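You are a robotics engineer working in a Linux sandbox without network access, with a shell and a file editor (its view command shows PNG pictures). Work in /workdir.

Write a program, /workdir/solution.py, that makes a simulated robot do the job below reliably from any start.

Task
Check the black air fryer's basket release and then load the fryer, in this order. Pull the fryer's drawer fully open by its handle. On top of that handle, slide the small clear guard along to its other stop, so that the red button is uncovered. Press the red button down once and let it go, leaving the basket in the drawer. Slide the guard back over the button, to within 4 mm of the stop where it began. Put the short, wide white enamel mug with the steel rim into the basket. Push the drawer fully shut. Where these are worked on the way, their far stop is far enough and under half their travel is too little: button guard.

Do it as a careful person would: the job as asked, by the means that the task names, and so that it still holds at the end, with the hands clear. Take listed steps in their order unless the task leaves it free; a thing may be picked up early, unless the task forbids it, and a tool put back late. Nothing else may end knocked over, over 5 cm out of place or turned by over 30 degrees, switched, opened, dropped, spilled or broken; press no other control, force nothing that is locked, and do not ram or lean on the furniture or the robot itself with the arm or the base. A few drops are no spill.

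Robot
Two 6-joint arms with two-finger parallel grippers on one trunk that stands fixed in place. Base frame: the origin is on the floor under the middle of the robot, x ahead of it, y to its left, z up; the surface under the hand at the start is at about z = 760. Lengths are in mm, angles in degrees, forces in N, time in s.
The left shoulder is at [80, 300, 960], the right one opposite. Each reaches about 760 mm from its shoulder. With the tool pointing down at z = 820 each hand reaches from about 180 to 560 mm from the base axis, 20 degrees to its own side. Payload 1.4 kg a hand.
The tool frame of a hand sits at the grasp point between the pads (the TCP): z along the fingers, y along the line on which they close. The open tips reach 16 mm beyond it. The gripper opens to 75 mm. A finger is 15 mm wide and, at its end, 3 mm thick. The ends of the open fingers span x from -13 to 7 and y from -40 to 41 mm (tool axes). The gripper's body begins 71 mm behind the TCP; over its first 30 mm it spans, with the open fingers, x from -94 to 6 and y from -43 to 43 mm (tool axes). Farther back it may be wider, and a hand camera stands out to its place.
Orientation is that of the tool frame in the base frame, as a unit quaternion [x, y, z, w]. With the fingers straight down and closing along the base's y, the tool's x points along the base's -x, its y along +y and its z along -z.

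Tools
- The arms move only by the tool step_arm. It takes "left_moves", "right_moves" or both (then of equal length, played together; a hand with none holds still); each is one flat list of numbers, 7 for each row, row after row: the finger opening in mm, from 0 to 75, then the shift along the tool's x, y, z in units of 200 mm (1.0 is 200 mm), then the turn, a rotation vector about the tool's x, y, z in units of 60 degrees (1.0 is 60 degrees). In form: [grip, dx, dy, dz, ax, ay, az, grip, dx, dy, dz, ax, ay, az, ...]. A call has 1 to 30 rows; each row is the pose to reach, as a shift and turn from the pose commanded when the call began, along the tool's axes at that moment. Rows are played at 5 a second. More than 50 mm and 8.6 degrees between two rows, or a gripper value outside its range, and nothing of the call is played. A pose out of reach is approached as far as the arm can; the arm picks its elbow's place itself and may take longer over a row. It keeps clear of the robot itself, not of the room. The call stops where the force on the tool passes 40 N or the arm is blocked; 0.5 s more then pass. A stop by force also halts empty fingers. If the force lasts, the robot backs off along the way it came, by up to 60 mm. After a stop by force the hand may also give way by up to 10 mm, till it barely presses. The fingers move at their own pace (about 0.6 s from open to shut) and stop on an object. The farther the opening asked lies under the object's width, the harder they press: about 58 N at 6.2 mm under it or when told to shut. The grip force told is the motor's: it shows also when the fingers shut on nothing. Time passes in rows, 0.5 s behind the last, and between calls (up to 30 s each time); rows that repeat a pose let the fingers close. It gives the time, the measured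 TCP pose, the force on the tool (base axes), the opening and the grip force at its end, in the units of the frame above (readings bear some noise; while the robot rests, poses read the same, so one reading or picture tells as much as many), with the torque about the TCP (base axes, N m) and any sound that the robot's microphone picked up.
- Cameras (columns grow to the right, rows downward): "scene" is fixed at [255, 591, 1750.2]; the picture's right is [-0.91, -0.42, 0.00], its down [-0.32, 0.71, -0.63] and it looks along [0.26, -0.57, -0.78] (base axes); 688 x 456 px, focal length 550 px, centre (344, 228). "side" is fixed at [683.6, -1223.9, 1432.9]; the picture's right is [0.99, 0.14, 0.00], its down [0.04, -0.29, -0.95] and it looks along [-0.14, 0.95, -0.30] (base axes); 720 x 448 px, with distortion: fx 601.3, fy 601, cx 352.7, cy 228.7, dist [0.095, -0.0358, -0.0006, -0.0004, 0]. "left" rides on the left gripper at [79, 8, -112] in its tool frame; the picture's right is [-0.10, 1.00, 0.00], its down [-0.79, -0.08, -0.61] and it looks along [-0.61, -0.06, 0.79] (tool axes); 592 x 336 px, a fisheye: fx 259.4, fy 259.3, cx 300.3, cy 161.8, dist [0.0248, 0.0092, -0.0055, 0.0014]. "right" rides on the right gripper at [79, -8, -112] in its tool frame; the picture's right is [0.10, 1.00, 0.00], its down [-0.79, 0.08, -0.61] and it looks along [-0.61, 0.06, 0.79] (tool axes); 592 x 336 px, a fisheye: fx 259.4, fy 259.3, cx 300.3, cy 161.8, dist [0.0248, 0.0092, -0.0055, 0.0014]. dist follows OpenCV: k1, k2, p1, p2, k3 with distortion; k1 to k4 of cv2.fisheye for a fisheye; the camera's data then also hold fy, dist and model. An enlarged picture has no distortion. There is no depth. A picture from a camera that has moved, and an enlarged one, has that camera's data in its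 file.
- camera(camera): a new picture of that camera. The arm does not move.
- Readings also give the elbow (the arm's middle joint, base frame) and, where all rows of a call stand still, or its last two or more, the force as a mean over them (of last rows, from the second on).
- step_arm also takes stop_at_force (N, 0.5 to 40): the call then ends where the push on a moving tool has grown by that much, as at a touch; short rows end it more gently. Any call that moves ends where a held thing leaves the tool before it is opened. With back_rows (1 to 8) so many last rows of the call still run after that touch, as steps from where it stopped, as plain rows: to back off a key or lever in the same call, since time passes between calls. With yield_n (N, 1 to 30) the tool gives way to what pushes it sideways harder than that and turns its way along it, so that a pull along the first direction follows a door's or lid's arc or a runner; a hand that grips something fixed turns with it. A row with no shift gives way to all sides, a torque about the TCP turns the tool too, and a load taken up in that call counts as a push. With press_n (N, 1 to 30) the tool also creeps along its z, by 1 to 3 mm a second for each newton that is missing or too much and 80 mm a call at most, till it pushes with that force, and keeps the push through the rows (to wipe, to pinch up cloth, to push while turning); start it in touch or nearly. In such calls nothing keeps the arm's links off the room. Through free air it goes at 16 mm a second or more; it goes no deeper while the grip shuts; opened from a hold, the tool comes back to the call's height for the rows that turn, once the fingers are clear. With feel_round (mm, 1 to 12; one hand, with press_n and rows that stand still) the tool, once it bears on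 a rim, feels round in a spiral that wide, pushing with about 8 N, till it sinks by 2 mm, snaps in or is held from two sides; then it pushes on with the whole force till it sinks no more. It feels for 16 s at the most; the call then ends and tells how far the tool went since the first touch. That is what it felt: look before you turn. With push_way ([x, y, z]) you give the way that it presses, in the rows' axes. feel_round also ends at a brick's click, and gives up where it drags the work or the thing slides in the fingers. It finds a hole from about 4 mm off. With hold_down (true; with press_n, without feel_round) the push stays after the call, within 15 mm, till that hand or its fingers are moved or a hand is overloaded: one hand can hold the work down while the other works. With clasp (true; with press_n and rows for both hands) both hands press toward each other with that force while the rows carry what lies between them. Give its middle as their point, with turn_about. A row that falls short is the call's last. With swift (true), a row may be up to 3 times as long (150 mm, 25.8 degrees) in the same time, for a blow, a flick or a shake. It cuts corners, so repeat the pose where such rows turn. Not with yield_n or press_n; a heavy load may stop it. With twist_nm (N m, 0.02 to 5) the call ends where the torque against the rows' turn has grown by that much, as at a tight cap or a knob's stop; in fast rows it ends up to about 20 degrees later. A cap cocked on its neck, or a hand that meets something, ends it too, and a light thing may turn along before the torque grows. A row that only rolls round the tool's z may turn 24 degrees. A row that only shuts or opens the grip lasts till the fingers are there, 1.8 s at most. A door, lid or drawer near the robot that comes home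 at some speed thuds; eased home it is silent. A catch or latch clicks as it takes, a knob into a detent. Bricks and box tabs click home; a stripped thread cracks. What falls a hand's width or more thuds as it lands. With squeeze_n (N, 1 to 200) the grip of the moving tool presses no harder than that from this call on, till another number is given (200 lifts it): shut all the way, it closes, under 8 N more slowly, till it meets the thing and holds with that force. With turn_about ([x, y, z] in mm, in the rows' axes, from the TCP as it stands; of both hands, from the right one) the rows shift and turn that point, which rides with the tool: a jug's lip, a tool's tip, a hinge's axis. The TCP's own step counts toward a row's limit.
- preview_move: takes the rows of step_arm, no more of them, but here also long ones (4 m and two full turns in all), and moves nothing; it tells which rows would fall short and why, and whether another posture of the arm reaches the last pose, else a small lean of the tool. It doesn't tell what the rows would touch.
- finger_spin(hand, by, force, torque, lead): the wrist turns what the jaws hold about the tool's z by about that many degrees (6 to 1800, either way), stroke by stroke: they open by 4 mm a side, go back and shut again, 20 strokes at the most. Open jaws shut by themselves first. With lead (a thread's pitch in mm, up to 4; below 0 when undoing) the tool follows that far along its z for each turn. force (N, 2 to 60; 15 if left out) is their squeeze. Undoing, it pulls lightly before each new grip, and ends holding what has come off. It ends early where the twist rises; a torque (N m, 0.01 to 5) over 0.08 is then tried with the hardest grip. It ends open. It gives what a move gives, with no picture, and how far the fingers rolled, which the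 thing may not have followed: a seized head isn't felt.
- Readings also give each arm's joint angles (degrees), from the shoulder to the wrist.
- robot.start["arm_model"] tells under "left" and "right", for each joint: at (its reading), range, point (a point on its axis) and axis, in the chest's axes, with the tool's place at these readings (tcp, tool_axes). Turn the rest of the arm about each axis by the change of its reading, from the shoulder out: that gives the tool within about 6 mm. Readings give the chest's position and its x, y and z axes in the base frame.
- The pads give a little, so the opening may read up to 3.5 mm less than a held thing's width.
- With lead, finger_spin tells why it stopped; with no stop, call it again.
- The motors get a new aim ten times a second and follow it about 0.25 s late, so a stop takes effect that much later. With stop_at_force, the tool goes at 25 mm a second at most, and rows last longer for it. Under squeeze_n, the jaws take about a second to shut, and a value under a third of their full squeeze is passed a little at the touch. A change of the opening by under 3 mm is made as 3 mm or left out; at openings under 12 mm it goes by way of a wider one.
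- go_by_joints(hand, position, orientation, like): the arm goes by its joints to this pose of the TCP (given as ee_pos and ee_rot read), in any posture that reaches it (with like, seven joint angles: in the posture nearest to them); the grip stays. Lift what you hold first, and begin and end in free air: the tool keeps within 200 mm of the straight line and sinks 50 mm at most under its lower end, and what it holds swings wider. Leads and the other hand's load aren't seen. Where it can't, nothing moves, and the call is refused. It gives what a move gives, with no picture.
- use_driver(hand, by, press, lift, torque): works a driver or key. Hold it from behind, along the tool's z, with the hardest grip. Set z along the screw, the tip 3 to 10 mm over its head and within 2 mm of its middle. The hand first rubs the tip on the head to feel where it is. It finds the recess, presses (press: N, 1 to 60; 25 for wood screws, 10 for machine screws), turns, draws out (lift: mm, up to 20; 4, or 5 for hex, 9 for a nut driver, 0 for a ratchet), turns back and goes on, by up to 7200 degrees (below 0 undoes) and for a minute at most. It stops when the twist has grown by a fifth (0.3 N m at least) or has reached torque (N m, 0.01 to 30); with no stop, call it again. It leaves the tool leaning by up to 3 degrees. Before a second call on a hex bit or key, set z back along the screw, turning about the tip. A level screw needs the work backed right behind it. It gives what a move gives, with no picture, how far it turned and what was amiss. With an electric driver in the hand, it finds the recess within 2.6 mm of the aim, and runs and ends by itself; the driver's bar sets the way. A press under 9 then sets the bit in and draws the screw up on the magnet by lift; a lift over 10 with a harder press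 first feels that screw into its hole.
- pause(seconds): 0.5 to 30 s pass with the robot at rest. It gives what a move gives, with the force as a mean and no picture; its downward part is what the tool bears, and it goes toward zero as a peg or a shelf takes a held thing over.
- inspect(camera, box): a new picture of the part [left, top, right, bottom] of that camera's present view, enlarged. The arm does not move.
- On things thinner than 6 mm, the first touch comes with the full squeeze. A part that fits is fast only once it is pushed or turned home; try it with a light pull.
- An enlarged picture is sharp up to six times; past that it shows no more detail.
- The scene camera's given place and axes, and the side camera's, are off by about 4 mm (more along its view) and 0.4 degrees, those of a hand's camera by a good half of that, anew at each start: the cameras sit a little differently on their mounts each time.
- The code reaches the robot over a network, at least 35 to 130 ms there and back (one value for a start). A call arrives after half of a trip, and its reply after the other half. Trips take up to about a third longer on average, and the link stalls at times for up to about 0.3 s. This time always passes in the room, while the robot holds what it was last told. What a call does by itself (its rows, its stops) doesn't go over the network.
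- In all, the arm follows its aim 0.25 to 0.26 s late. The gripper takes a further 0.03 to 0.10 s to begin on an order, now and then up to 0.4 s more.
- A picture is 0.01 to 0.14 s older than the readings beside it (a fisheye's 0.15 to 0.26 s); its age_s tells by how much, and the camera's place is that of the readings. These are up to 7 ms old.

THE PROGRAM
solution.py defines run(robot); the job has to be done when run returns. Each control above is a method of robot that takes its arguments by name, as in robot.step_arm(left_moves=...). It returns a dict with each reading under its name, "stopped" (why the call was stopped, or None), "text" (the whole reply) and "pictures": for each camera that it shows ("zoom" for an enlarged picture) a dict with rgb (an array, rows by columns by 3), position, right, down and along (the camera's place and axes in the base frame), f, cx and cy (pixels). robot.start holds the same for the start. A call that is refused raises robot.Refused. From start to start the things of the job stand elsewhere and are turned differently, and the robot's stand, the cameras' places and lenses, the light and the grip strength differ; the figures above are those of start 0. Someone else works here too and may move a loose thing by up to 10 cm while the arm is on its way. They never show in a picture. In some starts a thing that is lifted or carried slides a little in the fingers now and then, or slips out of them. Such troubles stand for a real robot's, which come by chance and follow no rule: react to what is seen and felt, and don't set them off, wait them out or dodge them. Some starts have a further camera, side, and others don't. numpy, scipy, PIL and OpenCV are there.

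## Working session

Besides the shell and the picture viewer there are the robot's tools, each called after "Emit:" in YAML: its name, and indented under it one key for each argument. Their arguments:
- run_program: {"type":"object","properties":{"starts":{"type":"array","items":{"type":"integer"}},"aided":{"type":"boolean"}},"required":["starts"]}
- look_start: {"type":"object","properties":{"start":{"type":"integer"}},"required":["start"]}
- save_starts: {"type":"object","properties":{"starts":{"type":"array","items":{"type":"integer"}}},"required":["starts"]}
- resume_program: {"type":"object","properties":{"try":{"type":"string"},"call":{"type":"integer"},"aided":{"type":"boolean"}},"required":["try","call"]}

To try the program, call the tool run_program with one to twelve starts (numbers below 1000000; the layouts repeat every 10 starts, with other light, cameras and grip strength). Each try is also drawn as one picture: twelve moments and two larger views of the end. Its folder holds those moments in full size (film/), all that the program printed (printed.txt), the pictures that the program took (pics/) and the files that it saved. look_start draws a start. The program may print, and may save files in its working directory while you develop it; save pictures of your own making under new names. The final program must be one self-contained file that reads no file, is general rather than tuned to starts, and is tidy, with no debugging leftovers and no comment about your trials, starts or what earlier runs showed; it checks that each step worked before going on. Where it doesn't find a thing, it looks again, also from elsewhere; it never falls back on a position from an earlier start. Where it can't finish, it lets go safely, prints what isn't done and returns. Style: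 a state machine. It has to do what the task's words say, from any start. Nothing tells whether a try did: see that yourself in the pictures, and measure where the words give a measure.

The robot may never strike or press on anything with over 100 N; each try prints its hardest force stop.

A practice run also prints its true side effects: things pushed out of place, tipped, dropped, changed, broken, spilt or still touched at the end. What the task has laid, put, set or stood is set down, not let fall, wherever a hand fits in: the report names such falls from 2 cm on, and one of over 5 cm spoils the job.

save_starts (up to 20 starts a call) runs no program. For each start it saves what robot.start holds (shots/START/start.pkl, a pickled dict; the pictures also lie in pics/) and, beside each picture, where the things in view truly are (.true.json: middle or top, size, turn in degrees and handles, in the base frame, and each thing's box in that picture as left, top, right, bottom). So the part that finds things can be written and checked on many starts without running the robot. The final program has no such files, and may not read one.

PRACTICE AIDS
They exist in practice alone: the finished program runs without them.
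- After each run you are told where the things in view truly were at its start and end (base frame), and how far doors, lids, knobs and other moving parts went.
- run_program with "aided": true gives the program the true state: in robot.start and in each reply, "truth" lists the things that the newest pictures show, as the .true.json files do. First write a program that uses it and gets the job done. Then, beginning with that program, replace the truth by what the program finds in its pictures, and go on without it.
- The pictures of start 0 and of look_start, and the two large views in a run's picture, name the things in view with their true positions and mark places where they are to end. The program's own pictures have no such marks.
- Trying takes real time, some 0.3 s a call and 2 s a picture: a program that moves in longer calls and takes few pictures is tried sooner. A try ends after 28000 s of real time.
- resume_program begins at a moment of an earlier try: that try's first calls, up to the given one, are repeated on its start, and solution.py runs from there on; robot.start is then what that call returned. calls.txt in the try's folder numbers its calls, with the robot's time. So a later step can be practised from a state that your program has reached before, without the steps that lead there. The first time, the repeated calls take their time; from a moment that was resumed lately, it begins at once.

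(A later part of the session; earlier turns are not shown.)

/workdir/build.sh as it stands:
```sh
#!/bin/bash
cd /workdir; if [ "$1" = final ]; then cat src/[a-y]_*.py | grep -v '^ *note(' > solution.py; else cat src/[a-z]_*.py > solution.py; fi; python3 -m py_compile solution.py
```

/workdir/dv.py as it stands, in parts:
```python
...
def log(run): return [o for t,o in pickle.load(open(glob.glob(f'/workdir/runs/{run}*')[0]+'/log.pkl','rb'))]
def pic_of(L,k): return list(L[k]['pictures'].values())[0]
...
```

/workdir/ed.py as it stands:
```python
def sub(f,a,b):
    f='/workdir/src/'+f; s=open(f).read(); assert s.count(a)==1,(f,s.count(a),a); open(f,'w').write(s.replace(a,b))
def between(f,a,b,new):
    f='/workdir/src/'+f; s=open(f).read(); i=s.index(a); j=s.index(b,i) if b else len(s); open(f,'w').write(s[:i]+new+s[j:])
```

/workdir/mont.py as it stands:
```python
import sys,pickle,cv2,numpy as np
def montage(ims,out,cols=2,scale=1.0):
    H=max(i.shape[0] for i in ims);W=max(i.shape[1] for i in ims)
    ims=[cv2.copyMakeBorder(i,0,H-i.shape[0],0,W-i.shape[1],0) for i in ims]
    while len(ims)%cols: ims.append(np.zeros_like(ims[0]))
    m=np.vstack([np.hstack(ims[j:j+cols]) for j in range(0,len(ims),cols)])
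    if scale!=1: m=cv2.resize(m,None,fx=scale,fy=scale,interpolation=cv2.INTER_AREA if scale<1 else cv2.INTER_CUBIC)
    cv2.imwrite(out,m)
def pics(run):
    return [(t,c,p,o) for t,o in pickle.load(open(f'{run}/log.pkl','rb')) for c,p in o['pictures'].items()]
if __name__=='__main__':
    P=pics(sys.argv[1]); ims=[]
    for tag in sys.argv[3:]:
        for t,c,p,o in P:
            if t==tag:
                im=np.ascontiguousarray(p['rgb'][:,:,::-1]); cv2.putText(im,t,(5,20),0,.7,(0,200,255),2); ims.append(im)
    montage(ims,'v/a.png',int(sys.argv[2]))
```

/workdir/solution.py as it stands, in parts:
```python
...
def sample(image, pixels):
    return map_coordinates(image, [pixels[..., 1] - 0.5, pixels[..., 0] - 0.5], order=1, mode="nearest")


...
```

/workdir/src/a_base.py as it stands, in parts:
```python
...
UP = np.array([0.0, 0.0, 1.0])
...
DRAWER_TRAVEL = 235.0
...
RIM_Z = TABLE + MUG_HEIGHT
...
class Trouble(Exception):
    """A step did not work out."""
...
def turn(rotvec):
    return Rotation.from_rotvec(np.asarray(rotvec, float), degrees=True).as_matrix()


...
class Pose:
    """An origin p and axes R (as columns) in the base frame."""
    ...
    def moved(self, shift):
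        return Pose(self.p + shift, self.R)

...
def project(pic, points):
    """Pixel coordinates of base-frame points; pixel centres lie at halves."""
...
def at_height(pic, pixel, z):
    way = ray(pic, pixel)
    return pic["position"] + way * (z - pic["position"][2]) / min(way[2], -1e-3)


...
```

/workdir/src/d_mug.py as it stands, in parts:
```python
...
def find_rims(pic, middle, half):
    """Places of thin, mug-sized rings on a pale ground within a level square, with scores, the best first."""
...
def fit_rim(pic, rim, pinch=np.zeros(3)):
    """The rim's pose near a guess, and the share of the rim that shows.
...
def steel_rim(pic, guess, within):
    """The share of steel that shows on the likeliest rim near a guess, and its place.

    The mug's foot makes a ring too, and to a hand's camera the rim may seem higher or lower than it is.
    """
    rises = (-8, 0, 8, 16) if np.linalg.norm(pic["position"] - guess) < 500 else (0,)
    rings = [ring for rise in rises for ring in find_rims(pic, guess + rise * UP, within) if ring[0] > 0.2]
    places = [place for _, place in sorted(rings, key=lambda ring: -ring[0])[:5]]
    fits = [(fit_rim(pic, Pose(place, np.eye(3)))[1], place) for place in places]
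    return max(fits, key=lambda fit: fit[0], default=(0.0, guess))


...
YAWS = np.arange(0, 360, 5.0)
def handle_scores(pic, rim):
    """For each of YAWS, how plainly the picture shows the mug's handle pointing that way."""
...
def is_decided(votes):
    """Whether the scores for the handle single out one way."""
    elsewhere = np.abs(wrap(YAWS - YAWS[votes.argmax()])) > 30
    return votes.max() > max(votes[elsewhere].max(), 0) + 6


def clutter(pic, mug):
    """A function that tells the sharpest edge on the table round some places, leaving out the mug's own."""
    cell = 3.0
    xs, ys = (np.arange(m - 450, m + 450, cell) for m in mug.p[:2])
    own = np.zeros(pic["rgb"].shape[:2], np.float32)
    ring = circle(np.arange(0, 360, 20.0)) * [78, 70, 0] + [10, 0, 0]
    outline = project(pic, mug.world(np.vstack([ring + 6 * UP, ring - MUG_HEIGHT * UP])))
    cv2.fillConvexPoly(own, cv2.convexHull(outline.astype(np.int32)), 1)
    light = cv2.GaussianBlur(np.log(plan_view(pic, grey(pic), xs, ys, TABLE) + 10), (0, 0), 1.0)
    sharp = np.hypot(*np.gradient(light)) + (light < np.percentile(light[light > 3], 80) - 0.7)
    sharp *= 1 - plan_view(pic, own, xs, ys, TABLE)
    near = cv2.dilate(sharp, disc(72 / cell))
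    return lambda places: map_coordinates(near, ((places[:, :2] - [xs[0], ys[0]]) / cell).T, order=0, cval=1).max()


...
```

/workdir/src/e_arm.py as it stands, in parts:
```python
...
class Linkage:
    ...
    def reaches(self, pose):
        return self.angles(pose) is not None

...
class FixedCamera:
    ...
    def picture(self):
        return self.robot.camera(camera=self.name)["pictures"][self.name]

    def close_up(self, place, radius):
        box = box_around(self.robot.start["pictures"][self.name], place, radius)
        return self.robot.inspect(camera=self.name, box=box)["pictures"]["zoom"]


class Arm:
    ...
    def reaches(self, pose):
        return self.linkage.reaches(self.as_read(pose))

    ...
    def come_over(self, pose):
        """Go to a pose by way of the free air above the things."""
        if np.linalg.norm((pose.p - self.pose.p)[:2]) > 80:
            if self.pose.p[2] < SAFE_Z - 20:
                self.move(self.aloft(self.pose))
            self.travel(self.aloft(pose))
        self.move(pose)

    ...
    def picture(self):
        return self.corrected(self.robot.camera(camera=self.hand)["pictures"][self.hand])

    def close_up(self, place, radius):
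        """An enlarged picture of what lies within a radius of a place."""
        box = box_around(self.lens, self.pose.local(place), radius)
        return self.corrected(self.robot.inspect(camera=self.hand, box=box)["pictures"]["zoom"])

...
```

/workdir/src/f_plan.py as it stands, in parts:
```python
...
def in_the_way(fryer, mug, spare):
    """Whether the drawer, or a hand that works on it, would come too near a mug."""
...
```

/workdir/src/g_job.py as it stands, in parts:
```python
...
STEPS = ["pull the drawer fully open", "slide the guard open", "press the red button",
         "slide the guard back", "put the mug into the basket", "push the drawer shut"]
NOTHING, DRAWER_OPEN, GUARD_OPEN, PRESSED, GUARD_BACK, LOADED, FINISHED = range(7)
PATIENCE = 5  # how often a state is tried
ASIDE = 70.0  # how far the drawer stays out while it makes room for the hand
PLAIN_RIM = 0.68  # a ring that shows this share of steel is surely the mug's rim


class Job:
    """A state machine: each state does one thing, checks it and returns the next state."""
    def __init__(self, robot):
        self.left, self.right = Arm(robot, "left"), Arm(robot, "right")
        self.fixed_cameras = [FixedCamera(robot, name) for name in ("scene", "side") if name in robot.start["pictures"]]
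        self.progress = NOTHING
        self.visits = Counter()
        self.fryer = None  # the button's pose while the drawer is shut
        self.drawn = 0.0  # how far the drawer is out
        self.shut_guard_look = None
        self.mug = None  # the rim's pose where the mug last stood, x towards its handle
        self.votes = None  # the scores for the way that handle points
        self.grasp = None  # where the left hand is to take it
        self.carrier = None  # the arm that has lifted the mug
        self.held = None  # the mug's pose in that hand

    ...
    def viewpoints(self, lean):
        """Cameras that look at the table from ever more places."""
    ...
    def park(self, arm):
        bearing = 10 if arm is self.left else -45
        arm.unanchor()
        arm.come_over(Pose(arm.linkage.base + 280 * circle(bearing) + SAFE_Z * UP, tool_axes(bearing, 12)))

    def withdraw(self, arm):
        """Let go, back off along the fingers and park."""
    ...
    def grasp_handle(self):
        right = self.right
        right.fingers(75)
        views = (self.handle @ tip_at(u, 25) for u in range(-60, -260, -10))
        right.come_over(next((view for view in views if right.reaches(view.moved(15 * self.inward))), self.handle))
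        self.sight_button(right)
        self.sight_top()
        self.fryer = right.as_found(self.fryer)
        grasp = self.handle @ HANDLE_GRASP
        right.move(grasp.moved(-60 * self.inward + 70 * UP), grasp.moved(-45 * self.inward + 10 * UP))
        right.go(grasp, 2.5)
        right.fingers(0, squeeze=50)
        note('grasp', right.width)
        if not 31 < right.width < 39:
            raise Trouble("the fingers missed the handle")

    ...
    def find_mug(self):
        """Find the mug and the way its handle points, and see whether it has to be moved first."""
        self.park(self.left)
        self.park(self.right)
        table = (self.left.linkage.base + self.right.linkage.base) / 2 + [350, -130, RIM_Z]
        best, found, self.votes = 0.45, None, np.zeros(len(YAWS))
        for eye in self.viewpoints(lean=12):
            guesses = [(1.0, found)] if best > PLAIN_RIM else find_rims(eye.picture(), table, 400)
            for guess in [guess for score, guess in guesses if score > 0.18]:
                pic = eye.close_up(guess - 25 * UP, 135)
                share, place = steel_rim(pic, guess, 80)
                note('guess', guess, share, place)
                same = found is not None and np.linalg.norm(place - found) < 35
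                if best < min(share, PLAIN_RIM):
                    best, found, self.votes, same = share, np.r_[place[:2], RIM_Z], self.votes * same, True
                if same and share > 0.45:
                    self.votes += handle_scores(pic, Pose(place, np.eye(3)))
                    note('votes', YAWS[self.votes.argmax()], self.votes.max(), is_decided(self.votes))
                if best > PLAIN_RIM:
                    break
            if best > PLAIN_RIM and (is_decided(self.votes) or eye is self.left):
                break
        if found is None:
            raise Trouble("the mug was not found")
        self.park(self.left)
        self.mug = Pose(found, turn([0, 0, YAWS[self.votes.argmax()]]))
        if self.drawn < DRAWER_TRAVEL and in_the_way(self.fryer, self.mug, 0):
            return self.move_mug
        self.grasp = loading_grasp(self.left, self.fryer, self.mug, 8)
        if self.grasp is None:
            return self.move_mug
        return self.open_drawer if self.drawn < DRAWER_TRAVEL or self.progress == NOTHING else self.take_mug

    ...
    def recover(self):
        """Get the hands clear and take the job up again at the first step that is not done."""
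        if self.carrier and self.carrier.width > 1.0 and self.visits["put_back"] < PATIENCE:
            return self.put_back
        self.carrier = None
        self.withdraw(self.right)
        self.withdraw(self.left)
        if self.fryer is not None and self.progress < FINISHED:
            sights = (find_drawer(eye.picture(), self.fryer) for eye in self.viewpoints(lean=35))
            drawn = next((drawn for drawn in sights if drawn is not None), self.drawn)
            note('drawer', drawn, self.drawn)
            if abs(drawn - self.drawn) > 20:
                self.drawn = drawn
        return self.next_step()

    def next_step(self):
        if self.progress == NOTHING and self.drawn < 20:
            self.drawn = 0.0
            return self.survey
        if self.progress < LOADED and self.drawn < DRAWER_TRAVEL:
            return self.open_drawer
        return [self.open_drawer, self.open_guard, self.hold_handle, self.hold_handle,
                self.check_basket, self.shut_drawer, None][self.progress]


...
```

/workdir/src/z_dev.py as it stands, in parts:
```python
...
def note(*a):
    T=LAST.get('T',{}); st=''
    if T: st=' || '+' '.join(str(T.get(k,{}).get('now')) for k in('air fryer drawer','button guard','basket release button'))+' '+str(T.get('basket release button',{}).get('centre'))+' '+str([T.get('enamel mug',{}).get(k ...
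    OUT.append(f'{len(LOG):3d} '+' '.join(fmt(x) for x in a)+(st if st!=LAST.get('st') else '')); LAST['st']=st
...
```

View /workdir/v/a.png

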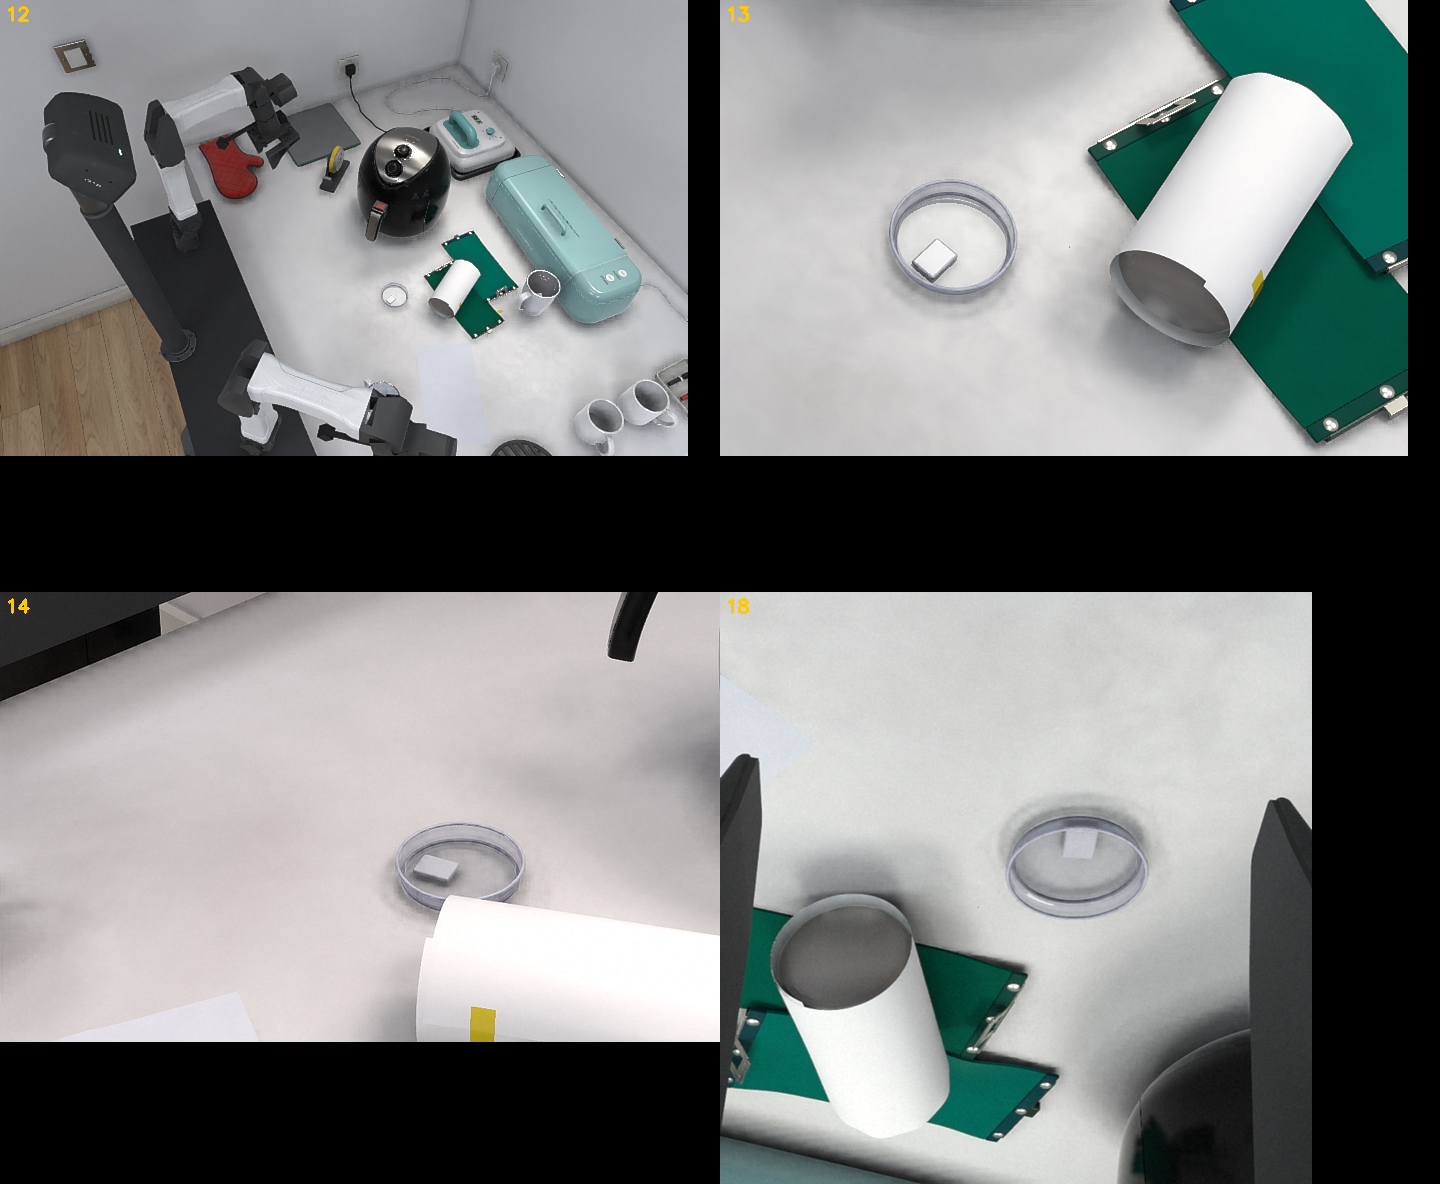

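```bash
cd /workdir && cat > /tmp/e3.py <<'EOF'
import sys; sys.path.insert(0,'/workdir')
from ed import *
between('g_job.py','''        table = (self.left.linkage.base''','''        if self.drawn < DRAWER_TRAVEL and in_the_way(self.fryer, self.mug, 0):''','''        table = (self.left.linkage.base + self.right.linkage.base) / 2 + [350, -130, RIM_Z]
        sightings, agreeing = [], []
        for eye in self.viewpoints(lean=12):
            sightings += rims_in_view(eye, table, [plainest(agreeing).place] if agreeing else [])
            agreeing = most_agreeing(sightings)
            self.votes = sum((sighting.votes for sighting in agreeing), np.zeros(len(YAWS)))
            note('votes', len(agreeing), YAWS[self.votes.argmax()], self.votes.max(), is_decided(self.votes))
            if len(agreeing) > 1 and plainest(agreeing).share > PLAIN_RIM:
                if is_decided(self.votes) or eye is self.left:
                    break
        if not agreeing:
            raise Trouble("the mug was not found")
        self.park(self.left)
        self.mug = Pose([*plainest(agreeing).place[:2], RIM_Z], turn([0, 0, YAWS[self.votes.argmax()]]))
''')
sub('g_job.py','''PLAIN_RIM = 0.68  # a ring that shows this share of steel is surely the mug's rim
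''','')
sub('d_mug.py','''def clutter(pic, mug):''','''Sighting = namedtuple("Sighting", "share place votes")
PLAIN_RIM = 0.68  # the share of steel that the mug's rim shows in a clear view


def rims_in_view(eye, table, expected):
    """The likely rims that one camera shows: at the places expected, else anywhere on the table."""
    def guesses():
        yield from expected
        yield from (place for score, place in find_rims(eye.picture(), table, 400) if score > 0.18)

    sightings = []
    for guess in guesses():
        pic = eye.close_up(guess - 25 * UP, 135)
        share, place = steel_rim(pic, guess, 80)
        note('guess', getattr(eye, 'name', None) or eye.hand, guess, share, place)
        if share > 0.45 and not any(is_same(place, sighting.place) for sighting in sightings):
            sightings.append(Sighting(share, place, handle_scores(pic, Pose(place, np.eye(3)))))
            if share > 0.8 or any(is_same(place, other) for other in expected):
                break
    return sightings


def is_same(place, other):
    return np.linalg.norm((place - other)[:2]) < 45


def most_agreeing(sightings):
    """The sightings of the likeliest mug; a ring at another height seems to lie elsewhere in each view."""
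    groups = [[other for other in sightings if is_same(one.place, other.place)] for one in sightings]
    return max(groups, key=lambda group: sum(sighting.share for sighting in group), default=[])


def plainest(sightings):
    """The first plain sighting, or else the best."""
    return max(sightings, key=lambda sighting: min(sighting.share, PLAIN_RIM))


def clutter(pic, mug):''')
EOF
python3 /tmp/e3.py; ./build.sh; cat > t_guess.py <<'EOF'
import glob,re,numpy as np
from dv import *
# how far from the truth were the sightings in find_mug, by camera
for run in sorted(glob.glob('runs/0[12][0-9]_*'))[-30:]:
    L=[o for t,o in pickle.load(open(run+'/log.pkl','rb'))]
    T=None; out=[]
    lines=[l for l in open(run+'/out.txt') if ' guess ' in l]
    for l in lines:
        k=int(l.split()[0])-1
        m=re.findall(r'\[([^\]]*)\]',l.split('||')[0]); share=float(re.search(r'\] ([\d.]+) \[',l).group(1))
        place=np.array(m[1].split(),float)
        t=None
        for o in L[k::-1]:
            tr=o.get('truth') or []
            tr=tr if isinstance(tr,list) else tr['things']
            t=next((x for x in tr if x['name']=='enamel mug'),None)
            if t: break
        if not t: continue
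        a=np.radians(t['yaw']); c=np.array(t['centre'][:2])-14.5*np.array([np.cos(a),np.sin(a)])
        out.append(f"{L[k]['args']['camera'][:2]}:{share:.2f}/{np.linalg.norm(place[:2]-c):.0f}")
    print(run[5:],' '.join(out))
EOF
python3 t_guess.py
```

```text
Traceback (most recent call last):
  File "/workdir/t_guess.py", line 10, in <module>
    m=re.findall(r'\[([^\]]*)\]',l.split('||')[0]); share=float(re.search(r'\] ([\d.]+) \[',l).group(1))
                                                                ^^^^^^^^^^^^^^^^^^^^^^^^^^^^^^^^^^^^
AttributeError: 'NoneType' object has no attribute 'group'
```

```bash
cd /workdir && sed -i "s/^    lines=\[l for l in open(run+'\/out.txt') if ' guess ' in l\]/    lines=[l for l in open(run+'\/out.txt') if ' guess ' in l and re.search(r'\\\\] ([\\\\d.]+) \\\\[',l.split('||')[0])]/" t_guess.py && python3 t_guess.py
```

```text
016_start105 
016_start107 
017_start113 
017_start118 
017_start119 
017_start122 
017_start131 
018_start113 
018_start131 
018_start2044 
018_start3155 
018_start4266 Traceback (most recent call last):
  File "/workdir/t_guess.py", line 5, in <module>
    L=[o for t,o in pickle.load(open(run+'/log.pkl','rb'))]
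                                ~~~~^^^^^^^^^^^^^^^^^^^^^
FileNotFoundError: [Errno 2] No such file or directory: 'runs/019_start5/log.pkl'
```

```bash
cd /workdir && sed -i "s/glob.glob('runs\/0\[12\]\[0-9\]_\*')/glob.glob('runs\/02[0-9]_*')/" t_guess.py && python3 t_guess.py
```

```text
020_start1626 sc:0.94/10 sc:0.94/10 sc:0.96/10 sc:0.94/10 sc:0.97/10 sc:0.97/10
020_start2737 sc:0.98/5 sc:0.96/5
020_start3155 sc:1.00/13 si:1.00/5 sc:1.00/12 sc:0.98/12
020_start5170 sc:0.84/8 sc:0.85/8
020_start6281 sc:0.99/10 sc:0.99/11 sc:1.00/11
020_start7392 sc:0.00/366 si:1.00/4 sc:0.00/367 si:1.00/4
020_start8403 sc:0.97/22 si:0.99/6 sc:0.84/22 si:0.82/2 sc:0.81/22 si:0.82/2
020_start9514 sc:0.68/9 sc:0.69/8 si:0.98/4 sc:0.00/361 si:0.55/138 si:0.71/3 sc:0.00/359 si:0.54/138 si:0.74/3
021_start200 sc:0.91/10 sc:0.90/9 sc:0.91/9 sc:0.91/9 sc:0.86/9 sc:0.91/9 sc:0.91/9
021_start202 sc:0.52/2 sc:0.00/491 si:0.98/1 sc:0.54/2 sc:0.00/492 sc:0.32/393 si:0.97/1 sc:0.85/6 si:0.98/3
021_start203 sc:0.97/4 sc:0.92/4 si:0.80/5 sc:0.93/4 si:0.83/5 sc:0.96/4
021_start206 sc:1.00/2 sc:1.00/2 sc:0.97/5 sc:1.00/3
021_start208 sc:1.00/9 si:0.91/2 ri:0.75/26 sc:0.99/9 si:0.90/2 ri:0.72/25
021_start209 sc:0.90/4 sc:0.92/4
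022_start213 sc:0.95/2 sc:0.96/4 sc:0.70/6 sc:0.95/4
022_start214 sc:0.72/271 si:0.00/271 ri:0.00/271 ri:0.00/271 ri:0.00/271 le:0.00/271 sc:0.72/271 si:0.00/271 ri:0.00/271 ri:0.00/271 ri:0.00/271 le:0.00/271 sc:0.70/271 si:0.00/271 ri:0.00/271 ri:0.00/271 ri:0.00/271 le:0.00/271 sc:0.71/271 si:0.00/271 ri:0.00/271 ri:0.00/271 ri:0.00/271 le:0.00/271 si:0.98/8 sc:0.96/5 si:0.84/9 sc:0.83/4 si:0.75/9
022_start216 sc:0.96/23 sc:0.94/23
```

```bash
cd /workdir && cat > /tmp/e4.py <<'EOF'
import sys; sys.path.insert(0,'/workdir')
from ed import *
sub('d_mug.py','''    fits = [(fit_rim(pic, Pose(place, np.eye(3)))[1], place) for place in places]
    return max(fits, key=lambda fit: fit[0], default=(0.0, guess))
''','''    fits = [(*fit_rim(pic, Pose(place, np.eye(3))), place[2]) for place in places]
    rim, share, height = max(fits, key=lambda fit: fit[1], default=(Pose(guess, np.eye(3)), 0.0, guess[2]))
    return share, at_height(pic, project(pic, rim.p), height)
''')
EOF
python3 /tmp/e4.py; ./build.sh; cat > t_guess2.py <<'EOF'
import glob,re,numpy as np
from dv import *
for run in sorted(glob.glob('runs/02[0-9]_*')):
    L=[o for t,o in pickle.load(open(run+'/log.pkl','rb'))]
    out=[]
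    lines=[l for l in open(run+'/out.txt') if ' guess ' in l][:4]
    for l in lines:
        k=int(l.split()[0])-1
        if L[k]['args']['camera'] not in('scene','side'): continue
        m=re.findall(r'\[([^\]]*)\]',l.split('||')[0]); guess=np.array(m[0].split(),float); old=np.array(m[1].split(),float)
        share,place=steel_rim(pic_of(L,k),guess,80)
        for o in L[k::-1]:
            tr=o.get('truth') or []
            tr=tr if isinstance(tr,list) else tr['things']
            t=next((x for x in tr if x['name']=='enamel mug'),None)
            if t: break
        if not t: continue
        a=np.radians(t['yaw']); c=np.array(t['centre'][:2])-14.5*np.array([np.cos(a),np.sin(a)])
        out.append(f"{L[k]['args']['camera'][:2]}:{share:.2f}/{np.linalg.norm(old[:2]-c):.0f}>{np.linalg.norm(place[:2]-c):.0f}")
    print(run[5:],' '.join(out))
EOF
python3 t_guess2.py; cat t_sm.py
```

```text
020_start1626 sc:0.94/10>11 sc:0.94/10>11 sc:0.96/10>11 sc:0.94/10>11
020_start2737 sc:0.98/5>5 sc:0.96/5>5
020_start3155 sc:1.00/13>12 si:1.00/5>4 sc:1.00/12>12 sc:0.98/12>12
020_start5170 sc:0.84/8>7 sc:0.85/8>7
020_start6281 sc:0.99/10>10 sc:0.99/11>11 sc:1.00/11>11
020_start7392 sc:0.00/366>366 si:1.00/4>4 sc:0.00/367>367 si:1.00/4>3
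020_start8403 sc:0.97/22>23 si:0.99/6>6 sc:0.84/22>22 si:0.82/2>5
020_start9514 sc:0.68/9>8 sc:0.69/8>8 si:0.98/4>4 sc:0.00/361>361
021_start200 sc:0.91/10>11 sc:0.90/9>10 sc:0.91/9>10 sc:0.91/9>10
021_start202 sc:0.52/2>7 sc:0.00/491>491 si:0.98/1>2 sc:0.54/2>7
021_start203 sc:0.97/4>5 sc:0.92/4>4 si:0.80/5>4 sc:0.93/4>4
021_start206 sc:1.00/2>2 sc:1.00/2>2 sc:0.97/5>4 sc:1.00/3>2
021_start208 sc:1.00/9>9 si:0.91/2>2 sc:0.99/9>9
021_start209 sc:0.90/4>4 sc:0.92/4>4
022_start213 sc:0.95/2>3 sc:0.96/4>3 sc:0.70/6>3 sc:0.95/4>3
022_start214 sc:0.72/271>279 si:0.00/271>271
022_start216 sc:0.96/23>22 sc:0.94/23>22
from dv import *
def things(o):
    t=o.get('truth') or []
    return {x['name']:x for x in (t if isinstance(t,list) else t['things'])}
for run in sorted(glob.glob('runs/02[01]*')):
    L=[o for t,o in pickle.load(open(run+'/log.pkl','rb'))]; T={}; n=0; last=-9
    for k,o in enumerate(L):
        T.update(things(o))
        if k and 'zoom' in o.get('pictures',{}) and 'approach_mug' in o['stack'][:4] and k>last+1:
            last=k
            m=T['enamel mug']; t=np.r_[m['centre'][:2],RIM_Z]-14.5*circle(m['yaw'])
            p=dict(pic_of(L,k)); p['position']=np.array(p['position'])+[0,0,-10]; t0=time.time()
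            sc,q=steel_rim(p,t,60); dt=time.time()-t0
            p=dict(pic_of(L,k+1)); p['position']=np.array(p['position'])+[0,0,-10]
            r,sh=fit_rim(p,Pose(q,np.eye(3)))
            print(f"{run[14:]}{o['args']['camera'][0]} {sc:.2f} {sh:.2f} {r.p[2]-RIM_Z:3.0f} {dt:.1f}s",end=' | ',flush=True)
```

```bash
cd /workdir && cat > /tmp/e5.py <<'EOF'
import sys; sys.path.insert(0,'/workdir')
from ed import *
sub('d_mug.py','''    fits = [(*fit_rim(pic, Pose(place, np.eye(3))), place[2]) for place in places]
    rim, share, height = max(fits, key=lambda fit: fit[1], default=(Pose(guess, np.eye(3)), 0.0, guess[2]))
    return share, at_height(pic, project(pic, rim.p), height)
''','''    fits = [(fit_rim(pic, Pose(place, np.eye(3)))[1], place) for place in places]
    return max(fits, key=lambda fit: fit[0], default=(0.0, guess))
''')
sub('g_job.py','''        right.come_over(next((view for view in views if right.reaches(view.moved(15 * self.inward))), self.handle))
''','''        view = next((view for view in views if right.reaches(view.moved(15 * self.inward))), None)
        if view is None:
            raise Trouble("the handle is out of reach")
        right.come_over(view)
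''')
EOF
python3 /tmp/e5.py; ./build.sh; for r in runs/01[78]* runs/02[0-9]*; do echo "${r:5} $(grep -hE ' (crack|pulled|pushed) ' $r/out.txt | sed 's/||.*//' | tr -s ' ' | cut -d' ' -f2- | tr '\n' ';' | cut -c1-230)"; done
```

```text
017_start113 31 crack False 11.29 [ 7.3 5.9 -0.2] ;51 pulled True [-235.4 4.7 -1.5] 13.96 [16.6 15.2 -2.6] ;
017_start118 32 crack False 10.61 [7.4 8.8 0.4] ;53 pulled True [-236.7 3.2 -0.4] 15.82 [17.4 16.4 -3.1] ;pushed True [ 0.4 -1.9 1.4] 8.49 [-13.9 -10.9 2.2] ;
017_start119 33 crack False 9.50 [8.9 6.6 0.2] ;54 pulled True [-236. 1.2 -1.8] 14.85 [15. 13.5 -3. ] ;pushed True [ -8.7 -0.4 -19.1] 17.40 [-0.1 -1.1 1.9] ;
017_start122 36 crack False 9.11 [ 8.5 6.1 -0.3] ;57 pulled True [-235.1 1.7 -2.7] 14.86 [17.5 14.9 -2.5] ;pushed True [-0.8 -0.7 2.6] 8.73 [-11.3 -8.9 0.6] ;
017_start131 67 crack False 9.51 [ 6.5 6.1 -0.1] ;87 pulled True [-235.8 1. -1.4] 12.49 [15.7 12.9 -1.5] ;
018_start113 31 crack False 10.36 [ 7. 6. -0.4] ;51 pulled True [-235.5 3.1 -1.6] 13.79 [14.3 13.3 -1.2] ;pushed True [-1.5 -2.4 1.7] 7.40 [-11. -9.8 1.3] ;
018_start131 66 crack False 9.42 [10.6 8.8 -0.4] ;87 pulled True [-236.3 2.6 -1.4] 15.62 [18.8 14.7 -2.8] ;pushed True [-1.5 -1.4 1.9] 8.53 [-12.5 -9.6 0.7] ;
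018_start2044 68 crack False 10.38 [ 6.6 4.6 -0.6] ;89 pulled True [-235.1 4.8 -1.5] 15.51 [18.5 15.9 -3. ] ;pushed True [-1.1 -3.1 1.3] 8.62 [-9.4 -8. 0.9] ;
018_start3155 66 crack False 7.87 [ 5.4 3.2 -0.3] ;86 pulled True [-236. 2.3 -0.9] 12.49 [20. 15.1 -4.3] ;
018_start4266 67 crack False 10.08 [ 6.4 4.5 -0.1] ;88 pulled True [-236.1 2.5 -2.1] 14.30 [16.9 13.6 -3.9] ;pushed True [ 0.6 -1.2 2.1] 7.98 [-11.4 -10.1 1.4] ;
020_start1626 crack False 10.79 [6.3 6. 0.3] ;pulled True [-236.5 0.8 -1.3] 14.47 [19.7 13.3 -2.9] ;pushed True [-0. -0.1 2.1] 8.82 [-11.1 -9.9 2. ];
020_start2737 31 crack False 9.17 [ 6.9 6.1 -0.4] ;51 pulled True [-235.9 -0.5 -2.9] 12.43 [17.6 12.8 -3.4] ;pushed True [-4.5 1.4 2.5] 8.65 [-17.8 -12.9 0.9] ;
020_start3155 68 crack False 8.22 [ 6.6 4.4 -0.1] ;88 pulled True [-235.8 2.7 -0.7] 11.64 [18.9 16.2 -6.1] ;pushed True [-0.6 -2.8 1.2] 8.68 [-11.5 -7.8 2.1] ;
020_start5170 32 crack False 9.44 [7. 4.3 0.2] ;53 pulled True [-235.9 -1.8 -0.9] 13.68 [20.1 12.1 -3.4] ;pushed True [-0.6 2.4 1. ] 8.45 [-15.3 -10.8 1.5] ;
020_start6281 67 crack False 9.26 [6.5 4.6 0.3] ;87 pulled True [-235.8 5.2 -1.4] 12.72 [15.6 12.3 -0.8] ;pushed True [-0.5 -5.2 1.7] 8.96 [-15.4 -11.9 1.1];
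020_start7392 33 crack False 8.46 [11.1 11.2 -0.2] ;54 pulled True [-234.8 1.7 -2.5] 14.73 [17.8 13.1 -1.7] ;pushed True [-0.6 0.2 2.2] 8.89 [-16.7 -13.8 1.2] ;
020_start8403 71 crack False 10.95 [ 5.7 4.1 -0.3] ;91 pulled True [-235.6 2.2 -1.8] 15.01 [13.8 12.9 -1. ] ;pushed True [-3.2 -1.5 1.4] 8.25 [-16.5 -13.7 2.7] ;
020_start9514 73 crack False 8.89 [5.5 4.2 0. ] ;93 pulled True [-235.3 2.8 -1.1] 12.81 [15.7 14.3 -2.6] ;pushed True [-0.7 -1.3 1.5] 9.03 [-10.2 -8.6 1.4];
021_start200 67 crack False 10.16 [6.9 3.8 0.2] ;87 pulled True [-235.5 -0.9 -1.1] 14.01 [19.4 12.2 -2.3] ;pushed True [0.2 0. 1.1] 8.63 [-9.9 -6.7 2.9] ;
021_start202 37 crack False 9.67 [ 7.3 6.7 -0.4] ;57 pulled True [-234.7 2.4 -2.8] 14.28 [14.6 13.3 -0.7] ;pushed True [-0.9 -0.7 3.1] 8.90 [-11.3 -10.6 0.2];
021_start203 63 crack False 9.89 [ 6. 4.5 -0.5] ;84 pulled True [-236.1 1.7 -1.3] 15.07 [18.1 14.8 -4.4] ;pushed True [-4.5 -2.3 1.2] 8.43 [-14.1 -12. 2.7] ;
021_start206 31 crack False 11.07 [5.3 4.8 0.2] ;51 pulled True [-235.9 1.5 -2. ] 13.72 [16.1 12.9 -3.1] ;pushed True [ 0.6 -0.8 1.8] 8.53 [-11.3 -9.5 2. ] ;
021_start208 36 crack False 10.61 [6.8 4.8 0.5] ;57 pulled True [-236.6 3.4 -0.8] 14.69 [16.8 13.8 -3.2] ;pushed True [ 0.7 -1.6 1.4] 8.08 [-11.7 -11.7 2.4] ;
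021_start209 31 crack False 9.62 [12.3 11.7 0.5] ;52 pulled True [-236. 3.7 -1.8] 14.44 [17.3 16. -8.7] ;pushed True [-4.5 -3.9 0.8] 13.42 [-6. -7.2 4.7] ;
022_start213 67 crack False 9.81 [ 6.8 4.7 -0.2] ;88 pulled True [-235.9 2.8 -1.4] 14.66 [18.1 15. -5. ] ;pushed True [-5. -1. 1.7] 8.88 [-11.2 -9.3 2.6];
022_start214 crack False 10.19 [5.9 4.3 0.9] ;pulled True [-235.1 3.4 -1.4] 13.64 [14.1 13.9 -1.8] ;pushed True [-0.5 -2.3 1.2] 8.56 [-11.4 -10.2 1.2] ;
022_start216 33 crack False 10.02 [5.8 5.1 0.9] ;54 pulled True [-236.2 -3.8 -2. ] 13.94 [16.8 9.8 -2.5] ;pushed True [0.5 6. 1.9] 8.33 [-14.3 -10.3 2.7] ;
```

```bash
cd /workdir && cat src/b_handle.py; ./build.sh final; awk 'length>120{print FILENAME": "FNR": "length}' solution.py; python3 -m pyflakes solution.py 2>&1 | head; wc -l solution.py
```

```text
# ---------------------------------------------------------------- seeing the handle

BRIGHT, RED, DARK = range(3)


def edge(start, end, outward, count, radius=0.0, layer=BRIGHT):
    """Samples on a straight edge that is brighter, redder or darker on its inner side.

    A sample holds its place, its direction, the way outward, the radius by
    which the edge is rounded, and the layer in which it shows.
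    """
    places = np.linspace(start, end, count)
    rest = np.r_[unit(np.subtract(end, start)), outward, radius, layer]
    return np.c_[places, np.tile(rest, (count, 1))]


def handle_edges():
    """The edges of the button, its frame and the chrome strip, in the fryer's axes."""
    edges = [edge([-17.65, -13, -4.2], [-17.65, 13, -4.2], [-1, 0, -0.5], 12, 0.6),
             edge([-24.7, -11, -8.1], [-24.7, 11, -8.1], [1, 0, 1], 12)]
    for s in (-1, 1):
        edges += [edge([-11, 18 * s, -4.2], [2, 18 * s, -4.2], [0, s, 0], 8, 0.6),
                  edge([-25.7, 14.2 * s, -8.9], [-30.6, 14.2 * s, -14.9], [0, s, 0], 5),
                  edge([-31.6, 14.2 * s, -16.5], [-36.5, 14.2 * s, -26.6], [0, s, 0], 5)]
    return np.vstack(edges)


def button_edges():
    sides = [edge([-4, 9.5 * s, -2], [4, 9.5 * s, -2], [0, s, 0.3], 6, 2.0, RED) for s in (-1, 1)]
    return np.vstack(sides + [edge([5.6, -7, -2], [5.6, 7, -2], [1, 0, 1], 10, 2.0, RED)])


def grip_edges():
    """The outline of the handle's black grip as it shows from the fryer's left."""
    outer = [(-30.5, -19), (-35, -28), (-43.3, -50), (-49.3, -70), (-53.3, -92)]
    inner = [(-19.7, -32), (-28.3, -50), (-33.7, -70), (-37.8, -92)]
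    edges = [edge([a[0], 16, a[1]], [b[0], 16, b[1]], [s, 0, 0], 6, layer=DARK)
             for s, line in ((-1, outer), (1, inner)) for a, b in zip(line, line[1:])]
    return np.vstack(edges + [edge([-51, 16, -95.5], [-41, 16, -95.5], [0, 0, -1], 8, layer=DARK),
                              edge([-16, 19, -29], [-4, 19, -29], [0, 0, -1], 8, layer=DARK)])


def catch_edges():
    """The edges of the pale plate that holds the basket's rim."""
    sides = [edge([53, 10.5 * s, -11], [61, 10.5 * s, -11], [0, s, 0], 5) for s in (-1, 1)]
    return np.vstack(sides + [edge([63.3, -9, -11], [63.3, 9, -11], [1, 0, 1], 10)])


def edge_layers(pic):
    rgb = cv2.GaussianBlur(pic["rgb"].astype(np.float32), (0, 0), 0.8)
    light = rgb.mean(2)
    return light, 1.5 * np.clip(rgb[..., 0] - rgb[..., 1:].mean(2), 0, 65), -np.minimum(light, np.median(light))


def lay(pic, edges, pose):
    """Where the edge samples show in a picture, and their outward normals there."""
    places = pose.world(edges[:, :3])
    at = project(pic, places)
    along = project(pic, places + edges[:, 3:6] @ pose.R.T) - at
    outward = project(pic, places + edges[:, 6:9] @ pose.R.T) - at
    normals = along[:, ::-1] * [1, -1] / (np.linalg.norm(along, axis=1, keepdims=True) + 1e-9)
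    normals *= np.sign((normals * outward).sum(1, keepdims=True))
    return at + normals * edges[:, 9:10] * scale_at(pic, pose.p), normals


def layered(layers, edges, pixels):
    """The value at each sample's pixels, in that sample's layer."""
    values = np.zeros(pixels.shape[:-1])
    for index, layer in enumerate(layers):
        values[edges[:, 10] == index] = sample(layer, pixels[edges[:, 10] == index])
    return values


def search_edges(pic, edges, pose, slack):
    """The pose near the given one, up to slack mm across the view, at which most edges show, and their share."""
    scale = scale_at(pic, pose.p)
    stride = max(1.0, 0.09 * slack * scale)
    smooth = [cv2.GaussianBlur(layer, (0, 0), stride) for layer in edge_layers(pic)]
    steps = np.arange(-slack * scale, slack * scale + 0.1, stride)
    shifts = np.stack(np.meshgrid(steps, steps), -1).reshape(-1, 2)
    view = pose.p - pic["position"]
    best = -np.inf, pose
    for depth in np.arange(0.88, 1.13, 0.03):
        for roll in (-6, -3, 0, 3, 6):
            tried = Pose(pic["position"] + depth * view, turn(roll * unit(view)) @ pose.R)
            at, normals = lay(pic, edges, tried)
            pixels, across = at[:, None] + shifts, stride * normals[:, None]
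            drop = layered(smooth, edges, pixels - across) - layered(smooth, edges, pixels + across)
            scores = np.tanh(drop / 20).sum(0) - 0.3 * abs(roll) - 20 * abs(depth - 1)
            if scores.max() > best[0]:
                way = ray(pic, project(pic, tried.p) + shifts[scores.argmax()])
                best = scores.max(), Pose(pic["position"] + way * depth * np.linalg.norm(view), tried.R)
    return best[1], best[0] / len(edges)


def fit_edges(pic, edges, pose):
    """The pose close to the given one at which the edges fit the picture, and the share of them that does."""
    layers = edge_layers(pic)
    axes = pose.R
    for reach in (8, 5, 3):
        found, trust = steepest(lambda pixels: layered(layers, edges, pixels), *lay(pic, edges, pose), reach)

        def misses(x):
            at, normals = lay(pic, edges, pose.nudged(x))
            return ((at - found) * normals).sum(1)

        def cost(x):
            return np.r_[softened(trust * misses(x), reach / 3), turn_of(axes.T @ pose.nudged(x).R) / 3]

        x = least_squares(cost, np.zeros(6)).x
        share = np.mean(trust * (np.abs(misses(x)) < 1.5))
        pose = pose.nudged(x)
    return pose, share


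def onto_button(pic, pose, within):
    """The pose moved across the view onto the red patch that looks most like the button."""
    scale = scale_at(pic, pose.p)
    middle = pose.world([0, 0, -2.5])
    expected = project(pic, middle)
    spots = [(np.linalg.norm(at - expected) / scale + 8 * abs(np.log(area / (200 * scale ** 2))), at)
             for at, area in red_spots(pic) if 25 < area / scale ** 2 < 700]
    spots = [spot for spot in spots if np.linalg.norm(spot[1] - expected) < within * scale]
    if not spots:
        return None
    way = ray(pic, min(spots, key=lambda spot: spot[0])[1])
    return pose.moved(pic["position"] + way * np.linalg.norm(middle - pic["position"]) - middle)


GuardLook = namedtuple("GuardLook", "slid edge haze")


def guard_sight(pic, handle):
    """Where the guard's rear edge shows near its shut stop, how plainly, and the haze at its open one."""
    light = np.log(cv2.GaussianBlur(pic["rgb"][..., 1:].astype(np.float32).mean(2), (0, 0), 1.0) + 10)

    def along(us):
        places = np.stack(np.broadcast_arrays(us[:, None], np.linspace(-9, 9, 19), 3.5), -1)
        return sample(light, project(pic, handle.world(places)))

    slid = np.arange(-2.0, 4.6, 0.25)
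    steps = np.median(along(10.25 - slid) - along(11.75 - slid), axis=1)
    return GuardLook(slid[steps.argmax()], steps.max(), np.median(along(np.array([-31.0, -30.0, -29.0]))))


def button_depth(pic, handle):
    """How far the button is down, from where its red ends on both sides of the fingers."""
    red = redness(pic)
    depths = np.arange(-1.0, 6.1, 0.25)
    far = np.vstack([edge([5.6, 4 * s, -2], [5.6, 9 * s, -2], [1, 0, 1], 6, 2.0, RED) for s in (-1, 1)])
    scores = []
    for depth in depths:
        at, normals = lay(pic, far, handle.nudged([0, 0, -depth, 0, 0, 0]))
        scores.append(np.sum(np.clip(sample(red, at - 3 * normals), 0, 50) - np.clip(sample(red, at + 3 * normals), 0, 50)))
    return depths[np.argmax(scores)]


def fit_basket(pic, basket, balls):
    """The pose of the basket's rim, from the black gap round it that some balls partly hide, and the share seen."""
    scale = scale_at(pic, basket.p)
    gap = np.tanh(cv2.morphologyEx(np.log(grey(pic, 1.2) + 10), cv2.MORPH_BLACKHAT, disc(3.5 * scale)) / 0.3)
    for *place, radius in balls:
        cv2.circle(gap, project(pic, place).astype(int), int((radius + 4) * scale_at(pic, place)), 0, -1)
    coarse, fine = (cv2.GaussianBlur(gap, (0, 0), blur * scale) for blur in (1.5, 0.6))
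    ring = BASKET_RADIUS * circle(np.arange(0, 360, 4.0))
    steps = np.arange(-30, 31, 2.5)
    shifts = np.stack(np.meshgrid(steps, steps, np.arange(-21, 13, 3.0)), -1).reshape(-1, 3)

    def share(image, places):
        at = project(pic, places)
        return (sample(image, at) * inside(pic, at)).mean(-1)

    def cost(x):
        return x[3:] @ x[3:] / 1000 - share(fine, basket.nudged(np.r_[x, 0]).world(ring))

    fits = []
    for lean in product((-3.0, 0.0, 3.0), repeat=2):
        places = basket.world(ring @ turn([*lean, 0]).T + shifts[:, None])
        x = np.r_[shifts[share(coarse, places).argmax()], lean]
        simplex = np.vstack([x, x + 2 * np.eye(5)])
        fits.append(minimize(cost, x, method="Nelder-Mead", options={"initial_simplex": simplex, "xatol": 0.05}))
    best = min(fits, key=lambda fit: fit.fun)
    return basket.nudged(np.r_[best.x, 0]), -best.fun


def find_fingertip(pic, tip):
    """The pixel at the end of a dark finger near its expected place, or None."""
    scale = scale_at(pic, tip)
    half = int(9 * scale)
    left, top = np.maximum(project(pic, tip).astype(int) - half, 0)
    patch = grey(pic)[top:top + 2 * half, left:left + 2 * half]
    dark, pale = np.percentile(patch, [2, 70])
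    _, parts, stats, _ = cv2.connectedComponentsWithStats((patch < (dark + pale) / 2).astype(np.uint8))
    if pale < 1.8 * dark or len(stats) < 2:
        return None
    rows, columns = np.nonzero(parts == 1 + stats[1:, cv2.CC_STAT_AREA].argmax())
    end = rows < rows.min() + 1.5 * scale
    if rows.min() < 2 or np.ptp(columns[end]) > 6 * scale:
        return None
    return np.array([left + columns[end].mean() + 0.5, top + rows.min()])
solution.py: 351: 124
python3.13: No module named pyflakes
1617 solution.py
```

```bash
cd /workdir && cat > /tmp/e6.py <<'EOF'
import sys; sys.path.insert(0,'/workdir')
from ed import *
sub('b_handle.py','''        scores.append(np.sum(np.clip(sample(red, at - 3 * normals), 0, 50) - np.clip(sample(red, at + 3 * normals), 0, 50)))
''','''        scores.append(np.sum(sample(red, at - 3 * normals).clip(0, 50) - sample(red, at + 3 * normals).clip(0, 50)))
''')
sub('g_job.py','''PATIENCE = 5  # how often a state is tried
''','''TRIES = 5  # how often a state is entered before the job is given up
MORE_TRIES = {"find_mug": 15, "check_basket": 15, "recover": 15}
''')
sub('g_job.py','''        self.visits = Counter()
''','''        self.visits = Counter()
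        self.given_up = False
''')
sub('g_job.py','self.visits["put_back"] < PATIENCE','self.visits["put_back"] < TRIES')
sub('g_job.py','''        self.withdraw(self.left)
        if self.fryer is not None and self.progress < FINISHED:
''','''        self.withdraw(self.left)
        if self.given_up or self.progress == FINISHED:
            return None
        if self.fryer is not None:
''')
between('g_job.py','    def next_step(self):',None,'''    def give_up(self):
        self.given_up = True
        return self.recover

    def next_step(self):
        if self.progress == NOTHING and self.drawn < 20:
            self.drawn = 0.0
            return self.survey
        if self.progress < LOADED and self.drawn < DRAWER_TRAVEL:
            return self.open_drawer
        return {NOTHING: self.open_drawer, DRAWER_OPEN: self.open_guard, GUARD_OPEN: self.hold_handle,
                PRESSED: self.hold_handle, GUARD_BACK: self.check_basket, LOADED: self.shut_drawer}[self.progress]


def run(robot):
    job = Job(robot)
    state = job.survey
    while state:
        name = state.__name__
        job.visits[name] += 1
        note('==', name)
        if job.visits[name] > MORE_TRIES.get(name, TRIES):
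            state = None if job.given_up else job.give_up
            continue
        try:
            state = state()
        except (Trouble, robot.Refused, ValueError) as trouble:
            print(f"{name}: {trouble}")
            note('TROUBLE', trouble, traceback.format_exc()[-600:] if isinstance(trouble, ValueError) else '')
            state = job.recover
    if job.progress < FINISHED:
        print("Not done: " + "; ".join(STEPS[job.progress:]))
''')
EOF
python3 /tmp/e6.py; ./build.sh && cat zz_scen.py >> solution.py && echo "SCEN={3:dict(put=[372,-62])}" >> solution.py && python3 -m py_compile solution.py
```

```text
(no output)
```

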